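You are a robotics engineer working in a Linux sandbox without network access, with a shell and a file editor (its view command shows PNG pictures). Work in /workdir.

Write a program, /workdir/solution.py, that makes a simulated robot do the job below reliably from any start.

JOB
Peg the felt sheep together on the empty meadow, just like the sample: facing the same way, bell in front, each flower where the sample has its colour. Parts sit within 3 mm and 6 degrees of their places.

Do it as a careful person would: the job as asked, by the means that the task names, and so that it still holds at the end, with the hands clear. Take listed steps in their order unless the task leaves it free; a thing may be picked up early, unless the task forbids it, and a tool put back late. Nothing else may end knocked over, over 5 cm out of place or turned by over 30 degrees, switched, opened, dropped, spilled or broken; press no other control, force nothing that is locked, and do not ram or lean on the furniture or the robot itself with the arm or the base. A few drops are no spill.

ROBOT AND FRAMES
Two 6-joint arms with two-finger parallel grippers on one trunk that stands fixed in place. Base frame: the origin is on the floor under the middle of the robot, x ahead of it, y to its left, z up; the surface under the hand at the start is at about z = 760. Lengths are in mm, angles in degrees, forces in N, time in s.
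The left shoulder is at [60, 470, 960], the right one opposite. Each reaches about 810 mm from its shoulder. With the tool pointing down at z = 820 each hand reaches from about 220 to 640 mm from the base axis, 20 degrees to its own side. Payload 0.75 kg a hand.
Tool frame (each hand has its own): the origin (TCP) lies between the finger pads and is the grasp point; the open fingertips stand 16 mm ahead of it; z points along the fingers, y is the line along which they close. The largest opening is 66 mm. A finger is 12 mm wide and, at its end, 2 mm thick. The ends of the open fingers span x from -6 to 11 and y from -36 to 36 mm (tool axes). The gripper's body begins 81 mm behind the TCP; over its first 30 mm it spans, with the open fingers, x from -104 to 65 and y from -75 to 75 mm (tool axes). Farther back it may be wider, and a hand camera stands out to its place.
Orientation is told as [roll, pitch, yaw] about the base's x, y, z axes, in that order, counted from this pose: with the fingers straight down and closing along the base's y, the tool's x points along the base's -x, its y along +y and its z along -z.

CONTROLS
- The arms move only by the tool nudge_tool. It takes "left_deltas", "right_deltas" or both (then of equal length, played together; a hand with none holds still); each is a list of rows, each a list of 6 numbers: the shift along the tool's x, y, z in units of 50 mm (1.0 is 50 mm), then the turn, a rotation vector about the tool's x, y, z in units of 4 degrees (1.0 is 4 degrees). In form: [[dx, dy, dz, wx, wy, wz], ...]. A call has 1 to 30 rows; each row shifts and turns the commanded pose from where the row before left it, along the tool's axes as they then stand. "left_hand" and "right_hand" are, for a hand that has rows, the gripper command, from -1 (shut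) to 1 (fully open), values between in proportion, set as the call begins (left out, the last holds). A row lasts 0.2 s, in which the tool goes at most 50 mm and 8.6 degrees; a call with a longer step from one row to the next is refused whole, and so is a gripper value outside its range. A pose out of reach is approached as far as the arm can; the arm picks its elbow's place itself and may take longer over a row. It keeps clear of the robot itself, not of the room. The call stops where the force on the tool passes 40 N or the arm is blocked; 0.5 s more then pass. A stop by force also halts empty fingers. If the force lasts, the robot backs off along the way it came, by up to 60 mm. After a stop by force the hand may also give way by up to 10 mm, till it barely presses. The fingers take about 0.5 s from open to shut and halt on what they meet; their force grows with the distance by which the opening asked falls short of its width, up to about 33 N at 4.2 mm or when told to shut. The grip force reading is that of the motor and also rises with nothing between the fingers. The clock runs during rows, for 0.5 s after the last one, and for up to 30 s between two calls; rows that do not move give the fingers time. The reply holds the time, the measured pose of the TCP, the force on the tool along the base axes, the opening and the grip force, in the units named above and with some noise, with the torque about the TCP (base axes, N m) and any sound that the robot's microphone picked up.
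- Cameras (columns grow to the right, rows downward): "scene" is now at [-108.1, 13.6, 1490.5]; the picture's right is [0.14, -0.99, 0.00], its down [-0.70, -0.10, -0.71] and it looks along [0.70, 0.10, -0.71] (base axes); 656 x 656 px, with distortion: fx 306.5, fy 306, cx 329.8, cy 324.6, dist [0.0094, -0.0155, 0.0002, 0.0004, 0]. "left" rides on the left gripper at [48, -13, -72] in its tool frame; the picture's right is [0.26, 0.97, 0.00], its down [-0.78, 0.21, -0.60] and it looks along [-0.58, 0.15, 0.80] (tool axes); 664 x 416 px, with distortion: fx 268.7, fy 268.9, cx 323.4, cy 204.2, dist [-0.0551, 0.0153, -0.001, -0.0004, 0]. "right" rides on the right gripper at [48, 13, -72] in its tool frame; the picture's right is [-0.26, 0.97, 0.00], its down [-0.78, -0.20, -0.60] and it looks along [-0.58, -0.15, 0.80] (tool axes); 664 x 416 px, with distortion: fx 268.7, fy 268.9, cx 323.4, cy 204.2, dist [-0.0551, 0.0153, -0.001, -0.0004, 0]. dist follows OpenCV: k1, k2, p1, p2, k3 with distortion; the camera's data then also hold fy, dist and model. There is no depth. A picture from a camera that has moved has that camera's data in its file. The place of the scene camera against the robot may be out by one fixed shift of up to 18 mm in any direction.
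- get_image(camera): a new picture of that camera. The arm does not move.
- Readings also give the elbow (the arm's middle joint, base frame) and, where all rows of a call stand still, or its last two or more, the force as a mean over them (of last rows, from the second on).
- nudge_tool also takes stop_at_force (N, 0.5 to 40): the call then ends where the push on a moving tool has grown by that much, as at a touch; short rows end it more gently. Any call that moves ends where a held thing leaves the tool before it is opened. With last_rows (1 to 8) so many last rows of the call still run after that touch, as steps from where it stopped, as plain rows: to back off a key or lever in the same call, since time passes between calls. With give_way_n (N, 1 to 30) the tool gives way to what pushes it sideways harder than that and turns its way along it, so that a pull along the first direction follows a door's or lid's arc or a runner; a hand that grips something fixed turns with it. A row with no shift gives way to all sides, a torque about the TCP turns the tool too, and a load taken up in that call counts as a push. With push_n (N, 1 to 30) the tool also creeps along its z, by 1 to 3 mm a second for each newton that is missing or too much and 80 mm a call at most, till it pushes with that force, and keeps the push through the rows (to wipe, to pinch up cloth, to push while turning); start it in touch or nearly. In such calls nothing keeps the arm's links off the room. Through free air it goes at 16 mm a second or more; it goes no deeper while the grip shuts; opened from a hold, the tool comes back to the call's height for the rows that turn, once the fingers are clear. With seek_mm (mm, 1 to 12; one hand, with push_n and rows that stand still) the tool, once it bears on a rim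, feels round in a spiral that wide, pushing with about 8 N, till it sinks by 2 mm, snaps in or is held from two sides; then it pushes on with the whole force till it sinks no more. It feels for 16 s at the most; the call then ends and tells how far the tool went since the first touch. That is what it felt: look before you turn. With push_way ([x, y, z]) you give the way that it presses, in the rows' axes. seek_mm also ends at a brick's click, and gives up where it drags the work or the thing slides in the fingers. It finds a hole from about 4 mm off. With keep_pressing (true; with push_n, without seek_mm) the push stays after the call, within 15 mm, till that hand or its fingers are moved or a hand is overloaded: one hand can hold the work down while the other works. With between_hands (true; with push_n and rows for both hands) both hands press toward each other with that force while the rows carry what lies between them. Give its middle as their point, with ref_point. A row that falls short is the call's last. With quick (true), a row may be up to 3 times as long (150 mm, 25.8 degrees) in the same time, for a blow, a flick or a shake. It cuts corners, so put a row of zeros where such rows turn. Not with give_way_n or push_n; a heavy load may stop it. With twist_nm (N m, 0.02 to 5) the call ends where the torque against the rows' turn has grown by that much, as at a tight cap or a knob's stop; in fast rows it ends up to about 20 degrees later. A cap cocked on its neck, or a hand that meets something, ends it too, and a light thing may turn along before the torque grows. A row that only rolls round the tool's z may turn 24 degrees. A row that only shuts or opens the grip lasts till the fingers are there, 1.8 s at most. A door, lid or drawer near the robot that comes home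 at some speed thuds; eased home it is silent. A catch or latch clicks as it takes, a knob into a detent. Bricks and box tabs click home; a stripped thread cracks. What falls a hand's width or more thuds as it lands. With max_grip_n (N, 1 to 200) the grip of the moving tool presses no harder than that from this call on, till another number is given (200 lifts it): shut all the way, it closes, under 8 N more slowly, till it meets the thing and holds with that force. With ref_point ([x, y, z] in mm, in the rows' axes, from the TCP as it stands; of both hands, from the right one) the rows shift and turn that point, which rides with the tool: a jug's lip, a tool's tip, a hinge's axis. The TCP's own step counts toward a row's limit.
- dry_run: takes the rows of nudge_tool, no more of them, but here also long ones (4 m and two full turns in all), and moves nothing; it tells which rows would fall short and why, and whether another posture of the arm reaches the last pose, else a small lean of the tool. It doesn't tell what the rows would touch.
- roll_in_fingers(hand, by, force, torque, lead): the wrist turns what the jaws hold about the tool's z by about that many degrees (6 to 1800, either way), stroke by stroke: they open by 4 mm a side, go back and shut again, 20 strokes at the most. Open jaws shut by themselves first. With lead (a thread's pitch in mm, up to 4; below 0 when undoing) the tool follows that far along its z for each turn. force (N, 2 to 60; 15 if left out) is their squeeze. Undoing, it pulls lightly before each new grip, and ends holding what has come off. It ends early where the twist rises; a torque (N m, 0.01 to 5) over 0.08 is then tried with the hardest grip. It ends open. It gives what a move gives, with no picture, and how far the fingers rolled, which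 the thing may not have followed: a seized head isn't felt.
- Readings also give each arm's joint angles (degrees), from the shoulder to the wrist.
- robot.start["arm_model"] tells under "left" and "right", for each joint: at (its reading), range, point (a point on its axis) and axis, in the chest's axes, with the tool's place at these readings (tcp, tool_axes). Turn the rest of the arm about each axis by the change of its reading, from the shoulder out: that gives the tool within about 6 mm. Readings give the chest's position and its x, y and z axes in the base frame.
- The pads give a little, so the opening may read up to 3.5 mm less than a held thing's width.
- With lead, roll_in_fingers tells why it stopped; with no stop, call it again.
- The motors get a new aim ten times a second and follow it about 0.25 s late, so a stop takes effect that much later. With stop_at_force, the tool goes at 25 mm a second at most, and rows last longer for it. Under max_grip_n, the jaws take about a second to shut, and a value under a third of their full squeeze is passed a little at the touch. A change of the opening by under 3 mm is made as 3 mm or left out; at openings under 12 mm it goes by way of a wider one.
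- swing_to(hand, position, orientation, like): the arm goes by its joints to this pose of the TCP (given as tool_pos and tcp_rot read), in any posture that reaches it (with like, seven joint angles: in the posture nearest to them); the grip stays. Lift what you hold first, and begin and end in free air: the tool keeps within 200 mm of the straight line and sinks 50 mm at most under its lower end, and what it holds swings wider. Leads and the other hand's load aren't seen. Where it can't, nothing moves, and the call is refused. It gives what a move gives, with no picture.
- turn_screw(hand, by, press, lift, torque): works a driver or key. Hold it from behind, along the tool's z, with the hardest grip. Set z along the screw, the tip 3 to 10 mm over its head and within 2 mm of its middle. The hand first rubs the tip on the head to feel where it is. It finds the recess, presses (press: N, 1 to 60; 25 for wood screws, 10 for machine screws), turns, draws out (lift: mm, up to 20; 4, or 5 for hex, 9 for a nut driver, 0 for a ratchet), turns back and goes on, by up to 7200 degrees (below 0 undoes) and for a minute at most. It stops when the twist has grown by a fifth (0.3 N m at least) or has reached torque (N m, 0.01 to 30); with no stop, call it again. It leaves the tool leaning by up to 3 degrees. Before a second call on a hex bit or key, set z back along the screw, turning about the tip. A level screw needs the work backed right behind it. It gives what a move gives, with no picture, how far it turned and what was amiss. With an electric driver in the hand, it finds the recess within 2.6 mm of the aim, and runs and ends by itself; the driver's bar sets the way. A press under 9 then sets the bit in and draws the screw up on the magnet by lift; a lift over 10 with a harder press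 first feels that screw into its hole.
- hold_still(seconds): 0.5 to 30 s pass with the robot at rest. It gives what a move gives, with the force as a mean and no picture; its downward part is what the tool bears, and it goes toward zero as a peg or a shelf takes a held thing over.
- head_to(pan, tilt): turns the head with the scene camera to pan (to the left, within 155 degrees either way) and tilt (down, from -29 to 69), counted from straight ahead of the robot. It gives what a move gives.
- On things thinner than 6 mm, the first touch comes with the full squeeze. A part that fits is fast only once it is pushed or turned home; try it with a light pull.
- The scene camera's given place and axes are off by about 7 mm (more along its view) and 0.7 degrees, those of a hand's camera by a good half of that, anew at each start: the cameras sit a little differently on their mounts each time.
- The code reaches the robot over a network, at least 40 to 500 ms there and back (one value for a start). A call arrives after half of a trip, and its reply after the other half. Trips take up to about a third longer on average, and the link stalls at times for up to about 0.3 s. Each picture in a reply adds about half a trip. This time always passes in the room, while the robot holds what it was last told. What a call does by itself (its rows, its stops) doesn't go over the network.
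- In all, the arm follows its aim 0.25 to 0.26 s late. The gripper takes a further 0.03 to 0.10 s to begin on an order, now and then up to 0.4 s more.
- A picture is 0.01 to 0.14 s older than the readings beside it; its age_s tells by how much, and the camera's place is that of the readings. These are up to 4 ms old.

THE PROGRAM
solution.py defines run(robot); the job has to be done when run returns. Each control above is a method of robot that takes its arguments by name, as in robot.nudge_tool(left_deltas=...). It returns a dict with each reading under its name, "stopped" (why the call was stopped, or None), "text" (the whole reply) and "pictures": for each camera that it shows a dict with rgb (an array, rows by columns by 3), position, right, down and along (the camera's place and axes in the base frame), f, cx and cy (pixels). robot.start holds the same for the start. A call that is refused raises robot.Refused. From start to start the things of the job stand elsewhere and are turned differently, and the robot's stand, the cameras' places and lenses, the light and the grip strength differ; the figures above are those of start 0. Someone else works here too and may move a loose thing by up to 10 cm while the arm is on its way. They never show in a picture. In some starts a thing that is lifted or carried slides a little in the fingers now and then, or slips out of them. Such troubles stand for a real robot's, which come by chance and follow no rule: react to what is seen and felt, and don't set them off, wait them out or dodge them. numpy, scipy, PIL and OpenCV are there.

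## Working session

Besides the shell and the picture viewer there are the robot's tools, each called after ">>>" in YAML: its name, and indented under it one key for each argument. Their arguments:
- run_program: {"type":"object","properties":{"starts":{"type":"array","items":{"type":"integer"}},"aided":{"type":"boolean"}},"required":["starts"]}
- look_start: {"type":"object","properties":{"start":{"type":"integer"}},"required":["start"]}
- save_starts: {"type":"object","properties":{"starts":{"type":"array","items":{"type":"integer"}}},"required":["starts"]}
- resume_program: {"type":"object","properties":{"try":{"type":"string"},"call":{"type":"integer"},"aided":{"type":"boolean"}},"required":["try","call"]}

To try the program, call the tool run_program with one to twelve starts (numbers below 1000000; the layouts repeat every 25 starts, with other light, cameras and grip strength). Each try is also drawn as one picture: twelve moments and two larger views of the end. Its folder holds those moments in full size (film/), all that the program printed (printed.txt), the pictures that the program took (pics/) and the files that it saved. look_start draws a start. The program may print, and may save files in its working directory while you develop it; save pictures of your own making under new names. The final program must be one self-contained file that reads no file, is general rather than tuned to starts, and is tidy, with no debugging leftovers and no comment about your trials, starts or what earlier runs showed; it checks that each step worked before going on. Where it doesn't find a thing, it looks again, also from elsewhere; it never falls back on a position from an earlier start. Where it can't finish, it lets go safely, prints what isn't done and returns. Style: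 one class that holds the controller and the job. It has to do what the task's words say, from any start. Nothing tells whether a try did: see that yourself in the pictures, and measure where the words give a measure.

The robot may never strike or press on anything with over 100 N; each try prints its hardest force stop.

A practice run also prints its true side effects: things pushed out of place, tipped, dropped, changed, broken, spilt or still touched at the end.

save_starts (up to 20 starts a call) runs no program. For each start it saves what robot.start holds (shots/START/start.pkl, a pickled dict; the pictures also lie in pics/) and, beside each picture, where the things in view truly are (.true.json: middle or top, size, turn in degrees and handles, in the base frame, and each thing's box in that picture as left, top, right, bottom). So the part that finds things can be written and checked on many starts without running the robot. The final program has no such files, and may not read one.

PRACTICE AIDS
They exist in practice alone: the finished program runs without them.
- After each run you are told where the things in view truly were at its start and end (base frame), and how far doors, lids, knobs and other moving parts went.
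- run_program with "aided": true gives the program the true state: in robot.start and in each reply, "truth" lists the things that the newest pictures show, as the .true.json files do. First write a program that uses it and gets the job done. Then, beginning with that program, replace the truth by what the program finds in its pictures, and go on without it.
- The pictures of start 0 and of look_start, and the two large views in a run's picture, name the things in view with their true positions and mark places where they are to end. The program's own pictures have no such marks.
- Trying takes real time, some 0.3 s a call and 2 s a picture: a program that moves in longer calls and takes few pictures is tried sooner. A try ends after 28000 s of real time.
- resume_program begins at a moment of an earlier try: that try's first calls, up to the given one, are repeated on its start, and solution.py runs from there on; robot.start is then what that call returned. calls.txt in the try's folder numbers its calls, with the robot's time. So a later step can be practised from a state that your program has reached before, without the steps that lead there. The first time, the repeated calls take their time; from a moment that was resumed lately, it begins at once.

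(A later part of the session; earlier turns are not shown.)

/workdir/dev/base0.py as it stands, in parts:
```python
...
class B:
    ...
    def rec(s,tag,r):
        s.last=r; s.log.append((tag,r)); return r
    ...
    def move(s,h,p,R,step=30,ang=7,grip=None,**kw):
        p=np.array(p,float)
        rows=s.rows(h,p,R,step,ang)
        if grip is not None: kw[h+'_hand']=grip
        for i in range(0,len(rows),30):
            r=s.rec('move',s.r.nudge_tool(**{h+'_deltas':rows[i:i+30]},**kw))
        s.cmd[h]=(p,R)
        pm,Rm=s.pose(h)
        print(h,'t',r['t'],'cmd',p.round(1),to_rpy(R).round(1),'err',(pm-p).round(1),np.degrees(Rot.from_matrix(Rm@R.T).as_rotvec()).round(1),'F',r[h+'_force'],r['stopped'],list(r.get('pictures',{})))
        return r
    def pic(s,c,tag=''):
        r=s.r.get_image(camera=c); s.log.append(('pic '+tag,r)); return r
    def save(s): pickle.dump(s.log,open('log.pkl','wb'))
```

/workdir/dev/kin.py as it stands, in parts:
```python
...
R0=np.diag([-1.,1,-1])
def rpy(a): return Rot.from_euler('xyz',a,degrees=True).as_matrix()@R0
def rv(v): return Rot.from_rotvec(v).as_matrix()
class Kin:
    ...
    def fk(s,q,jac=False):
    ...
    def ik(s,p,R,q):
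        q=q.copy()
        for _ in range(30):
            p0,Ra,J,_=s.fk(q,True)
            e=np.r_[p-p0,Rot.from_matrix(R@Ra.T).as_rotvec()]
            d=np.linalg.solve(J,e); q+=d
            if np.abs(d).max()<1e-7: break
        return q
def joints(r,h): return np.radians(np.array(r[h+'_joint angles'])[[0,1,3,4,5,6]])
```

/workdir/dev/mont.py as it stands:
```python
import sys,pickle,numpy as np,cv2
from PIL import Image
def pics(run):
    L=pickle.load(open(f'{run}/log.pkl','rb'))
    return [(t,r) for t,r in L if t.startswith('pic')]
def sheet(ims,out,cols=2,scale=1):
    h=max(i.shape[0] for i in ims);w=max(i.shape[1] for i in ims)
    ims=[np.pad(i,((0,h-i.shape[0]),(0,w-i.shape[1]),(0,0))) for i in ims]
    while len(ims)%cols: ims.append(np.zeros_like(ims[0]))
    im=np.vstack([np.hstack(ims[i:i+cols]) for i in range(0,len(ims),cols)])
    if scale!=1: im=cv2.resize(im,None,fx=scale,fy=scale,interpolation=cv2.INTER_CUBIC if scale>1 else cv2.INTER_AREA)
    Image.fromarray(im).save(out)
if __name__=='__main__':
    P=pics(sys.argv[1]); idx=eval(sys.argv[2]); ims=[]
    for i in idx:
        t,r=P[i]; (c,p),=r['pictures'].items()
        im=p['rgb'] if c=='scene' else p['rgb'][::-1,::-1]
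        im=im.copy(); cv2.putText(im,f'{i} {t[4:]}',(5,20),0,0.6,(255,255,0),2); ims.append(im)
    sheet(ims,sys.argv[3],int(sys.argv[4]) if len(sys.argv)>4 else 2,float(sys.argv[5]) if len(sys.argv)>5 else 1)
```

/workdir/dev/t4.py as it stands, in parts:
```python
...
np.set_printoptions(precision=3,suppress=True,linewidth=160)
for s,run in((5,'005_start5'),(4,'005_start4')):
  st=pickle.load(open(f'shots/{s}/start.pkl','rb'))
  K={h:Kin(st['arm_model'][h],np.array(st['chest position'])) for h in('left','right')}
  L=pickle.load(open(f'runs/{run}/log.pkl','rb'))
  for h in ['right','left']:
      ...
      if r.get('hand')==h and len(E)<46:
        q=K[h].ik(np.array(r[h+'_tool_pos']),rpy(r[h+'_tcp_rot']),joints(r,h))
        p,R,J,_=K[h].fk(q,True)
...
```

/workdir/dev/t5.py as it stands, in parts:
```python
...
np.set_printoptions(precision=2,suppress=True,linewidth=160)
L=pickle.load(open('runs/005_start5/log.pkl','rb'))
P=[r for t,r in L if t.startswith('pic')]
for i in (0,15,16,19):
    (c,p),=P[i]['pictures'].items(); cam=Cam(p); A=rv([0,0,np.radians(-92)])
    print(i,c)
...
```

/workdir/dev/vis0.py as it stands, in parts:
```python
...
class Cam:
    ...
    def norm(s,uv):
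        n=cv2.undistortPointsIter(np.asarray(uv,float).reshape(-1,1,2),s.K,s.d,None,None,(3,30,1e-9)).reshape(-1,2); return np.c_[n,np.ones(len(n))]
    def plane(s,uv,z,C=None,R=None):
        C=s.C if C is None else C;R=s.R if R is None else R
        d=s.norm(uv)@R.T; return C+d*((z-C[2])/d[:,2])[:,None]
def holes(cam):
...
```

```bash
cd /workdir; cat > dev/t6.py <<'E'
import pickle,sys; sys.path.insert(0,'dev')
from kin import *; from vis0 import *
from scipy.optimize import least_squares
np.set_printoptions(precision=2,suppress=True,linewidth=170)
H=np.array([[-18,5],[18,5],[-18,26],[18,26],[-57,-11],[-25,-31],[10,-31],[41,-18.]]);
H[4:]=[[-57+3,-13],[-25+1,-33+2],[10+1,-34+3],[40,-18]]
rad=np.array([5.7]*4+[3.]*4)
V=[]
for s,run,c0,yaw in((5,'005_start5',[412,-42,780],-92),(4,'005_start4',[553,-30,780],-131)):
  L=pickle.load(open(f'runs/{run}/log.pkl','rb'));A=rv([0,0,np.radians(yaw)])
  for i,(t,r) in enumerate(L):
    if t.startswith('pic'):
      (c,p),=r['pictures'].items(); cam=Cam(p); hs=holes(cam)
      if len(hs)<5: continue
      C=A.T@(cam.C-c0);R=A.T@cam.R
      X=[cam.plane(h,0,C,R) for h in hs];m=np.array([x.mean(0)[:2] for x in X]);big=np.array([np.linalg.norm(x-x.mean(0),axis=1).mean()>4.3 for x in X])
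      if big.sum()!=4: continue
      m=m-m[big].mean(0)+H[:4].mean(0); idx=np.linalg.norm(m[:,None]-H,axis=2).argmin(1)
      V.append(dict(s=s,h=c,cam=cam,C=C,R=R,hs=[cam.norm(h) for h in hs],idx=idx,r=L[i-1][1],A=A,c0=np.array(c0)))
def res(x,v,H,rad):
    C=v['C']+x[:3];R=rv(x[3:]/100)@v['R'];o=[]
    for n,k in zip(v['hs'],v['idx']):
        d=n@R.T;X=C+d*(-C[2]/d[:,2])[:,None];o.append(np.linalg.norm(X[:,:2]-H[k],axis=1)-rad[k])
    return np.concatenate(o)
for v in V: v['x']=least_squares(res,np.zeros(6),args=(v,H,rad)).x
sub=[v for i,v in enumerate(V) if i%4==0 or len(v['idx'])==8 and i%2]
def allres(x):
    Hh=x[:16].reshape(8,2);r=np.repeat(x[16:18],4)
    return np.concatenate([res(x[18+6*i:24+6*i],v,Hh,r) for i,v in enumerate(sub)]+[100*np.r_[Hh[:4].mean(0)-[0,15.5],Hh[0,1]+Hh[2,1]-Hh[1,1]-Hh[3,1],Hh[1,0]+Hh[3,0]-Hh[0,0]-Hh[2,0]-72]])
o=least_squares(allres,np.r_[H.ravel(),5.7,3,np.concatenate([v['x'] for v in sub])]);H=o.x[:16].reshape(8,2);rad=np.repeat(o.x[16:18],4)
print(H,rad,o.fun.std(),len(sub),len(V))
for v in V:
    o=least_squares(res,v['x'],args=(v,H,rad));x=o.x
    v['Ct']=v['A']@(v['C']+x[:3])+v['c0'];v['Rt']=v['A']@rv(x[3:]/100)@v['R']
    pm=np.array(v['r'][v['h']+'_tool_pos']);dR=v['Rt']@v['cam'].R.T
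    print(v['s'],v['h'],len(v['idx']),o.fun.std().round(3),'dC',v['Ct']-v['cam'].C,'dTCP',v['Ct']+dR@(pm-v['cam'].C)-pm,'drot',np.degrees(Rot.from_matrix(dR).as_rotvec()),np.degrees(joints(v['r'],v['h'])))
pickle.dump([{k:v[k] for k in('s','h','Ct','Rt','r','idx')}|dict(C=v['cam'].C,R=v['cam'].R) for v in V],open('dev/pnp.pkl','wb'))
E
python3 dev/t6.py
```

```text
[[-18.05   5.05]
 [ 18.     5.02]
 [-17.95  25.95]
 [ 18.    25.98]
 [-58.81  -9.13]
 [-30.38 -30.86]
 [  5.55 -33.77]
 [ 37.83 -21.39]] [5.57 5.57 5.57 5.57 3.14 3.14 3.14 3.14] 0.19325496382706295 13 48
5 right 7 0.078 dC [7.38 4.12 5.  ] dTCP [4.81 1.49 2.19] drot [-0.02  3.7  -3.45] [50.5 44.  63.5  0.6 67.8  0.4]
5 right 7 0.081 dC [8.3  4.13 5.55] dTCP [5.31 1.36 2.62] drot [-0.28  3.84 -3.36] [51.  45.  62.1  1.7 69.7  1.7]
5 right 8 0.088 dC [8.92 5.02 6.28] dTCP [6.07 2.09 3.39] drot [-0.39  3.76 -3.43] [51.4 45.7 61.7  2.1 69.6  2. ]
5 right 7 0.09 dC [8.2  4.92 5.97] dTCP [5.35 2.06 3.04] drot [-0.26  3.84 -3.5 ] [51.1 45.6 62.9  0.9 68.1  0.5]
5 right 7 0.083 dC [7.01 4.74 5.05] dTCP [4.48 1.82 2.18] drot [-0.16  3.69 -3.6 ] [50.8 44.9 63.6 -0.7 67.2 -0.2]
5 right 7 0.093 dC [6.24 5.12 4.67] dTCP [4.   2.04 1.77] drot [-0.16  3.6  -3.69] [50.3 44.4 64.6 -1.8 65.9 -1.3]
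5 right 6 0.095 dC [5.63 5.05 4.34] dTCP [3.45 2.05 1.41] drot [-0.02  3.67 -3.73] [49.7 43.9 65.1 -2.8 65.  -2.8]
5 right 7 0.432 dC [6.68 3.66 3.46] dTCP [4.15 1.58 0.82] drot [ 0.54  3.82 -3.51] [49.7 43.8 65.  -1.7 65.7 -2.3]
5 right 7 0.097 dC [6.8  4.54 4.29] dTCP [4.66 1.74 1.62] drot [-0.04  3.43 -3.57] [50.1 43.8 64.1 -0.9 67.1 -1. ]
5 right 7 0.088 dC [7.3  4.25 5.26] dTCP [4.52 1.44 2.33] drot [-0.21  3.8  -3.44] [50.4 44.2 63.   0.5 68.7  0.3]
5 right 6 0.112 dC [7.04 3.52 4.16] dTCP [ 6.13 -0.39  0.16] drot [-0.13  4.13 -4.01] [50.6 35.6 82.1 -0.1 43.5  0.2]
5 right 7 0.146 dC [ 5.01 -1.19  2.44] dTCP [ 2.28 -0.94  2.82] drot [-0.05  4.54 -3.43] [ 50.2  48.2  56.4   0.   75.3 -59.6]
5 right 8 0.1 dC [15.42  5.86  4.85] dTCP [9.8  2.42 2.55] drot [-0.82  3.43 -3.12] [50.3 48.6 55.7  0.  75.7 59.5]
5 right 5 0.167 dC [6.67 1.62 1.48] dTCP [ 8.64 -3.35 -3.44] drot [-0.26  4.19 -4.33] [ 50.8  28.4 100.2   0.1  12.6  -0.1]
5 right 6 0.15 dC [ 6.04 -8.29 -1.1 ] dTCP [ 2.22 -5.4   2.39] drot [ 0.07  4.17 -3.37] [  50.2   47.5   55.6    0.3   77.  -119.5]
5 right 8 0.155 dC [13.41 -8.57 -0.85] dTCP [ 6.85 -6.58  2.72] drot [-0.44  4.22 -3.18] [  50.3   47.8   55.2   -0.1   77.  -175. ]
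5 right 8 0.151 dC [ 5.81 -5.82 -0.87] dTCP [ 2.07 -4.06  2.02] drot [-0.32  4.29 -3.03] [  50.5   47.7   53.1   -0.4   80.1 -105.5]
5 left 5 0.199 dC [15.39  4.17 -4.32] dTCP [16.37  6.17 -6.12] drot [-0.79  2.55  2.4 ] [55.4 41.2 75.8 -0.1 28.3  0.5]
5 left 5 0.21 dC [15.93  4.82 -4.47] dTCP [16.63  6.55 -6.11] drot [-0.9   2.53  2.27] [55.9 41.6 75.7  1.6 29.4  1.3]
5 left 5 0.193 dC [16.49  5.01 -4.51] dTCP [16.95  6.48 -6.02] drot [-1.04  2.52  2.13] [56.3 42.1 75.1  2.7 30.5  2.8]
5 left 5 0.189 dC [15.96  4.62 -4.75] dTCP [16.55  6.27 -6.45] drot [-1.05  2.74  2.3 ] [56.3 42.1 75.1  1.8 29.5  1.8]
5 left 5 0.214 dC [15.86  4.48 -4.5 ] dTCP [16.71  6.34 -6.18] drot [-0.82  2.47  2.33] [56.  42.1 75.6  0.2 28.8  1.1]
5 left 5 0.22 dC [15.27  4.27 -4.75] dTCP [16.22  6.06 -6.25] drot [-0.92  2.42  2.31] [55.4 41.8 76.6 -1.2 27.4 -0.3]
5 left 5 0.217 dC [14.89  3.7  -4.17] dTCP [16.1   5.64 -5.62] drot [-0.97  2.45  2.46] [55.  41.4 77.2 -1.8 26.3 -1.8]
5 left 5 0.249 dC [14.06  3.31 -4.55] dTCP [15.55  5.58 -6.25] drot [-0.64  2.36  2.59] [54.7 40.6 78.4 -4.  24.9 -2.1]
5 left 5 0.244 dC [14.06  3.26 -4.02] dTCP [15.53  5.5  -5.55] drot [-0.74  2.28  2.61] [54.5 40.5 78.4 -2.1 25.7 -2.3]
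5 left 5 0.214 dC [14.64  3.53 -4.61] dTCP [15.89  5.63 -6.18] drot [-0.8   2.37  2.53] [55.  40.5 77.6 -1.  27.1 -1.1]
5 left 5 0.203 dC [15.52  4.52 -5.21] dTCP [16.38  6.16 -6.51] drot [-1.12  2.39  2.25] [55.4 40.9 76.5  0.3 28.5  0.4]
5 left 5 0.164 dC [21.71  9.11 -4.71] dTCP [21.42 11.44 -7.24] drot [-0.66  2.25  2.15] [55.6 39.8 82.2 -0.3 18.3 39.5]
5 left 5 0.216 dC [ 9.32  2.74 -5.65] dTCP [12.02  3.89 -5.85] drot [-0.81  2.41  2.81] [ 55.5  39.8  82.   -0.6  18.4 -39.3]
4 right 6 0.202 dC [18.5   5.61 -5.12] dTCP [19.21  2.95 -6.72] drot [ 2.75  3.02 -3.78] [42.9 50.4 59.3  3.1 38.2  2.8]
4 right 6 0.2 dC [17.77  5.98 -5.  ] dTCP [18.58  3.29 -6.62] drot [ 2.95  3.21 -3.85] [42.8 50.5 59.2  1.8 37.3  1.8]
4 right 6 0.288 dC [17.72  6.36 -4.91] dTCP [18.71  3.38 -6.54] drot [ 2.85  3.11 -3.97] [42.3 50.4 60.1  0.3 36.2  1.2]
4 right 5 0.16 dC [22.49  2.4  -3.39] dTCP [21.27 -1.17 -7.01] drot [ 2.69  3.16 -4.03] [41.7 47.3 67.5  0.5 25.5 39.3]
4 left 5 0.16 dC [11.58  1.89 -6.87] dTCP [10.56  0.55 -6.88] drot [ 1.74 -1.32 -2.11] [45.5 62.2 35.4  0.7 48.7  0.5]
4 left 6 0.168 dC [11.17  1.7  -7.23] dTCP [10.45  0.75 -7.22] drot [ 1.92 -1.46 -1.92] [45.8 62.7 35.5  2.  49.   1.3]
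4 left 7 0.154 dC [11.61  1.63 -7.37] dTCP [11.    0.87 -7.43] drot [ 1.98 -1.44 -1.86] [46.4 63.4 33.7  3.2 51.1  2.6]
4 left 7 0.184 dC [11.24  1.4  -7.26] dTCP [10.56  0.68 -7.47] drot [ 2.01 -1.35 -1.84] [46.4 63.6 34.6  2.5 49.8  1.8]
4 left 7 0.192 dC [10.81  0.71 -6.4 ] dTCP [10.   -0.16 -6.64] drot [ 1.88 -1.24 -1.87] [45.9 63.5 35.7  1.3 48.2  0.6]
4 left 5 0.174 dC [11.31  1.23 -5.97] dTCP [10.17  0.04 -6.39] drot [ 1.95 -1.12 -2.11] [45.6 63.  36.4 -0.4 47.2 -0.2]
4 left 5 0.187 dC [10.96  0.75 -6.61] dTCP [ 9.7  -0.78 -6.74] drot [ 1.64 -1.17 -2.18] [45.1 62.  37.9 -1.2 45.4 -1.5]
4 left 5 0.168 dC [10.78  0.61 -6.48] dTCP [ 9.6  -0.78 -6.67] drot [ 1.87 -1.29 -2.08] [44.8 61.7 38.2 -2.4 44.5 -3. ]
4 left 5 0.159 dC [11.02  0.75 -7.2 ] dTCP [ 9.9  -0.5  -7.48] drot [ 1.94 -1.27 -2.07] [44.7 61.3 38.6 -1.1 45.2 -2.6]
4 left 5 0.159 dC [11.13  1.43 -7.24] dTCP [ 9.9  -0.17 -7.2 ] drot [ 1.62 -1.29 -2.22] [44.8 61.3 37.3  0.2 46.6 -1.6]
4 left 5 0.162 dC [11.63  1.56 -6.98] dTCP [10.56  0.24 -7.09] drot [ 1.81 -1.28 -2.12] [45.3 62.1 35.4  1.  48.8  0.1]
4 left 5 0.252 dC [10.85 -0.12 -5.15] dTCP [ 8.79 -2.55 -5.81] drot [ 2.16 -1.17 -2.46] [45.4 53.9 60.2  1.1 17.7 -0.8]
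4 left 6 0.157 dC [11.08  2.6  -8.37] dTCP [11.36  1.33 -7.07] drot [ 2.28 -1.61 -2.07] [45.5 57.5 47.6  0.9 35.4 38.7]
4 left 5 0.212 dC [10.24 -0.79 -6.16] dTCP [ 7.94 -1.65 -7.18] drot [ 1.35 -1.03 -2.18] [ 45.5  57.7  47.3   0.6  35.3 -39.9]
```

```bash
cd /workdir; cat > dev/t7.py <<'E'
import pickle,sys; sys.path.insert(0,'dev')
from kin import *
from scipy.optimize import least_squares
np.set_printoptions(precision=2,suppress=True,linewidth=170)
V=pickle.load(open('dev/pnp.pkl','rb'))
for s in (5,4):
  st=pickle.load(open(f'shots/{s}/start.pkl','rb'))
  for h in('right','left'):
    K=Kin(st['arm_model'][h],np.array(st['chest position']))
    W=[v for v in V if v['s']==s and v['h']==h]
    for v in W:
        p=np.array(v['r'][h+'_tool_pos']);R=rpy(v['r'][h+'_tcp_rot']);v['q']=K.ik(p,R,joints(v['r'],h));v['m']=R.T@(v['C']-p);v['M']=R.T@v['R']
    m=np.mean([v['m'] for v in W],0);M=Rot.from_matrix([v['M'] for v in W]).mean().as_matrix()
    def res(x):
        o=[]
        for v in W:
            p,R=K.fk(v['q']+np.radians(x[:6]));C=p+R@(m+x[6:9]);Rc=R@rv(np.radians(x[9:12]))@M
            dR=v['Rt']@Rc.T; f=R[:,2]*100
            o.append(np.r_[v['Ct']+dR@f-C-f,np.degrees(Rot.from_matrix(dR).as_rotvec())*3])
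        return np.r_[np.ravel(o),x[:6]/10,x[6:9]/10,x[9:12]]
    o=least_squares(res,np.zeros(12));print(s,h,m,o.x);print(o.fun[:-12].reshape(-1,6)/[1,1,1,3,3,3])
E
python3 dev/t7.py
```

```text
5 right [ 48.62  12.95 -72.84] [ -1.54   3.81  -4.51   2.97   3.46   1.17  -1.8    3.77 -15.6    0.09  -0.28  -0.02]
[[-0.33 -0.33 -0.34  0.1  -0.03  0.04]
 [ 0.03 -0.64 -0.13 -0.01 -0.03  0.05]
 [ 0.78 -0.21  0.61 -0.16 -0.07 -0.03]
 [ 0.43  0.02  0.99 -0.07  0.09 -0.  ]
 [ 0.22  0.03  0.44  0.03 -0.06 -0.05]
 [-0.4   0.35  0.1  -0.09 -0.09 -0.04]
 [-0.59  0.55  0.09  0.02 -0.04 -0.05]
 [ 0.04  0.07 -1.13  0.61  0.02  0.11]
 [ 0.12  0.05 -0.53  0.04 -0.25  0.  ]
 [-0.13 -0.45 -0.03  0.03  0.03  0.04]
 [-0.2  -0.52 -0.99 -0.03  0.25 -0.09]
 [ 0.39  0.3   0.77 -0.07  0.44 -0.04]
 [ 0.69  0.78  0.4  -0.42 -0.14  0.16]
 [-0.14  0.3  -0.99 -0.14  0.33 -0.09]
 [-0.41  0.05  0.05  0.27 -0.21 -0.02]
 [-0.07 -0.32  0.67  0.15 -0.15  0.09]
 [-0.06  0.24 -0.28 -0.1  -0.04  0.09]]
5 left [ 48.7  -13.81 -72.4 ] [-1.78 -0.03  1.41  3.27 -0.63 -1.01 -9.43  2.76  4.38  0.25 -0.01  0.01]
[[-0.34  0.39  0.05  0.1   0.09  0.06]
 [ 0.17  0.7  -0.09 -0.02  0.08 -0.09]
 [ 0.25  0.89  0.16 -0.15  0.07 -0.25]
 [-0.12  0.67 -0.14 -0.13  0.09 -0.09]
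 [ 0.16  0.61  0.1   0.06  0.02 -0.  ]
 [ 0.13  0.06 -0.04 -0.08 -0.06 -0.05]
 [-0.02 -0.46  0.33 -0.09  0.    0.11]
 [-0.04 -0.27  0.02  0.15 -0.11  0.21]
 [-0.31 -0.74  0.17  0.13 -0.12  0.16]
 [-0.18 -0.21  0.03  0.1  -0.08  0.21]
 [-0.01  0.08 -0.47 -0.24 -0.09 -0.12]
 [ 0.58 -0.69  0.16  0.1   0.1  -0.36]
 [-0.21 -0.79 -0.39 -0.18  0.07  0.09]]
4 right [ 47.79  12.74 -72.6 ] [-1.42  3.48 -5.37  3.74  2.26  1.43 -5.17 -1.15  1.88  0.23 -0.04  0.01]
[[ 0.48 -0.39 -0.42 -0.   -0.05 -0.02]
 [ 0.1  -0.03  0.04  0.1   0.09  0.01]
 [-0.17  0.49 -0.05  0.02  0.06  0.02]
 [-0.32 -0.    0.46 -0.18 -0.   -0.01]]
4 left [ 47.73 -12.16 -71.73] [-0.3   0.81 -0.93 -1.37  0.63 -2.22 -4.45  0.8   6.12  0.46 -0.14  0.02]
[[ 0.34  0.38  0.21 -0.09  0.02 -0.09]
 [ 0.58  0.52  0.14  0.21 -0.13  0.13]
 [ 0.82  0.58  0.22  0.33 -0.1   0.25]
 [ 0.68  0.37  0.45  0.26 -0.03  0.2 ]
 [ 0.41 -0.48  0.92  0.17  0.    0.14]
 [-0.    0.08  0.77  0.12  0.18 -0.08]
 [-0.37 -0.89  0.07 -0.26  0.14 -0.14]
 [-0.58 -0.64 -0.29 -0.13 -0.06 -0.07]
 [-0.05 -0.41 -0.49  0.06 -0.01 -0.05]
 [-0.14 -0.36 -0.54 -0.26  0.04 -0.2 ]
 [ 0.22  0.09 -0.31  0.05  0.05 -0.06]
 [-1.1   0.38 -0.62  0.03  0.38 -0.36]
 [-0.52 -0.74  0.26  0.39  0.14 -0.03]
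 [ 0.92  0.6  -0.64 -0.85  0.11 -0.23]]
```

```bash
cd /workdir; cat > dev/e3.py <<'E'
def tool(az,lean,spin=0):
    E=lambda a,d:Rot.from_euler(a,d,degrees=True).as_matrix()
    return E('z',az)@E('y',-lean)@E('z',spin)@R0
def run(robot):
    b=B(robot); st=robot.start
    K={h:Kin(st['arm_model'][h],np.array(st['chest position'])) for h in('left','right')}
    try:
        b.move('right',[330,-330,1050],rpy([0,0,0]))
        b.move('left',[420,300,860],rpy([0,0,0]))
        for g in(1,0.3,-0.3,-1):
            b.move('left',[420,300,860],rpy([0,0,0]),grip=g); b.rec('hold',robot.hold_still(seconds=0.6)); b.pic('left',f'g{g}')
        # press on table
        b.move('left',[400,300,800],rpy([0,0,0]))
        for z in(780,775,770,765,760,750,740,730,720,730,750,770,790):
            r=b.move('left',[400,300,z],rpy([0,0,0])); r['qcmd']=K['left'].ik(*b.cmd['left'],joints(r,'left'))
            print(z,r['left_tool_pos'],r['left_tcp_rot'],r['left_force'],r['left_torque'],np.degrees(r['qcmd']-joints(r,'left')).round(2))
        b.move('left',[330,330,1000],rpy([0,0,0]),grip=1)
        b.move('right',[400,-42,900],tool(90,10))
        for g in(1,0.3,-0.3,-1):
            b.move('right',[400,-42,900],tool(90,10),grip=g); b.rec('hold',robot.hold_still(seconds=0.6)); b.pic('right',f'g{g}')
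        b.move('right',[380,-90,960],tool(90,0),grip=0)
        b.move('left',[380,90,990],tool(-90,50))
        for yaw in(90,45,0,-45,-90):
            b.move('right',[380,-90,960],tool(yaw,0)); b.pic('left',f'y{yaw}')
        b.move('right',[380,-90,960],tool(0,0))
        b.pic('scene')
    finally:
        b.save()
E
cat dev/base0.py dev/kin.py dev/e3.py | sed 's/^        print(h,/        if r["stopped"]: print(h,/' > solution.py
```

```text
(no output)
```

>>> run_program:
  starts: [5]

```text
start 5: the program ran to its end; ended at 55 s after 56 calls; force stops 2, the hardest at 48 N; side effects: none; picture: runs/006_start5/film.png
truly, at the start (base frame, mm): green meadow base middle [412.0, -42.0, 770.0], turned -92.0 degrees; black sheep leg middle [267.0, 3.0, 792.0], turned -92.0 degrees; black sheep leg middle [307.0, 2.0, 792.0], turned -92.0 degrees; black sheep leg middle [266.0, -35.0, 792.0], turned -92.0 degrees; black sheep leg middle [305.0, -36.0, 792.0], turned -92.0 degrees; yellow felt flower middle [262.0, -157.0, 785.0], turned -92.0 degrees; pink felt flower middle [263.0, -115.0, 785.0], turned -92.0 degrees; blue felt flower middle [302.0, -158.0, 785.0], turned -92.0 degrees; orange felt flower middle [303.0, -116.0, 785.0], turned -92.0 degrees; woolly sheep body middle [494.0, -195.0, 796.0], turned -86.0 degrees; red bell collar middle [387.0, -197.0, 764.0], turned 32.0 degrees; black sheep head middle [284.0, -226.0, 777.0], turned 142.0 degrees; black sheep ear middle [444.0, 101.0, 764.0], turned -64.0 degrees; black sheep ear middle [322.0, 159.0, 764.0], turned 24.0 degrees; cream wool tuft middle [410.0, 144.0, 774.0], turned 94.0 degrees; cream wool tuft middle [287.0, 89.0, 774.0], turned -75.0 degrees
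truly, at the end (base frame, mm): green meadow base middle [412.0, -42.0, 770.0], turned -92.0 degrees; black sheep leg middle [267.0, 3.0, 792.0], turned -92.0 degrees; black sheep leg middle [307.0, 2.0, 792.0], turned -92.0 degrees; black sheep leg middle [266.0, -35.0, 792.0], turned -92.0 degrees; black sheep leg middle [305.0, -36.0, 792.0], turned -92.0 degrees; yellow felt flower middle [262.0, -157.0, 785.0], turned -92.0 degrees; pink felt flower middle [263.0, -115.0, 785.0], turned -92.0 degrees; blue felt flower middle [302.0, -158.0, 785.0], turned -92.0 degrees; orange felt flower middle [303.0, -116.0, 785.0], turned -92.0 degrees; woolly sheep body middle [494.0, -195.0, 796.0], turned -86.0 degrees; red bell collar middle [387.0, -197.0, 764.0], turned 32.0 degrees; black sheep head middle [284.0, -226.0, 777.0], turned 142.0 degrees; black sheep ear middle [444.0, 101.0, 764.0], turned -64.0 degrees; black sheep ear middle [322.0, 159.0, 764.0], turned 24.0 degrees; cream wool tuft middle [410.0, 144.0, 774.0], turned 94.0 degrees; cream wool tuft middle [287.0, 89.0, 774.0], turned -75.0 degrees
780 [403.4, 298.4, 785.8] [-0.8, -0.5, -0.1] [0.6, 0.3, 1.2] [-0.06, 0.02, -0.03] [ 0.26  0.64  0.34 -0.67 -0.24  0.89]
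775 [402.5, 298.2, 779.3] [-0.6, -0.3, -0.2] [-0.6, 0.4, 1.8] [0.0, 0.06, -0.06] [ 0.16  0.56  0.29 -0.67 -0.32  0.89]
770 [403.1, 297.8, 776.0] [-0.7, -0.5, -0.1] [-0.7, 2.1, 5.6] [0.07, 0.07, -0.01] [ 0.16  0.7   0.33 -0.67 -0.29  0.89]
765 [403.3, 297.9, 775.7] [-0.8, -0.5, -0.1] [-5.6, 3.9, 17.8] [0.1, 0.13, 0.0] [ 0.16  1.44  0.36 -0.67 -0.96  0.79]
760 [403.5, 297.9, 775.6] [-0.8, -0.5, -0.1] [-10.4, 6.0, 27.9] [0.16, 0.21, 0.01] [ 0.16  2.19  0.36 -0.67 -1.71  0.79]
left t 18.2 cmd [400. 300. 750.] [0. 0. 0.] err [ 4.1 -4.4 26.4] [-1.1 -0.7 -0.1] F [0.1, -0.4, -0.5] stopped in row 1 (left hand): the force on the tool passed its limit at 48 N (the readings are from after the stop); the commanded pose is now the measured one []
750 [404.1, 295.6, 776.4] [-1.1, -0.7, -0.1] [0.1, -0.4, -0.5] [-0.04, -0.01, 0.04] [ 0.06  3.71  0.43 -0.97 -3.    0.88]
740 [404.6, 295.6, 775.8] [-1.2, -0.9, 0.0] [-7.2, 2.1, 18.7] [0.13, 0.18, 0.03] [ 0.06  5.26  0.33 -0.97 -4.16  0.88]
left t 20.0 cmd [400. 300. 730.] [0. 0. 0.] err [ 4.5 -4.4 46.1] [-1.2 -0.8  0.1] F [-0.7, 1.4, 5.0] stopped in row 1 (left hand): the force on the tool passed its limit at 43 N (the readings are from after the stop); the commanded pose is now the measured one []
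730 [404.5, 295.6, 776.1] [-1.2, -0.8, 0.1] [-0.7, 1.4, 5.0] [0.01, 0.0, 0.05] [ 0.06  6.84  0.07 -1.17 -5.67  0.88]
720 [404.7, 295.4, 775.8] [-1.3, -0.9, 0.1] [-10.5, 4.1, 23.4] [0.17, 0.16, 0.01] [ 0.06  8.34 -0.06 -1.16 -6.95  0.88]
730 [404.5, 295.6, 776.0] [-1.3, -0.8, 0.2] [-2.7, 1.9, 7.5] [0.01, -0.01, 0.02] [ 0.06  6.84  0.17 -1.27 -5.67  0.88]
750 [401.6, 296.7, 788.3] [-1.0, -0.1, 0.1] [0.4, 0.3, -2.2] [0.01, 0.0, 0.0] [ 0.16  5.61  0.43 -1.27 -5.4   0.88]
770 [399.4, 297.8, 807.6] [-1.0, 0.0, 0.1] [-0.8, 0.4, -1.5] [-0.05, 0.0, 0.02] [ 0.06  5.4   0.43 -1.27 -5.49  0.89]
790 [399.4, 297.5, 827.1] [-0.9, 0.1, 0.0] [-0.1, -0.1, -2.1] [-0.06, -0.02, 0.03] [ 0.06  5.11  0.98 -1.17 -5.66  0.89]
```

```bash
cd /workdir; python3 dev/mont.py runs/006_start5 "[0,4,1,5,2,6,3,7]" v_a.png 2 1.2;python3 dev/mont.py runs/006_start5 "[8,9,10,11,12]" v_b.png 2 1.2
```

```text
(no output)
```

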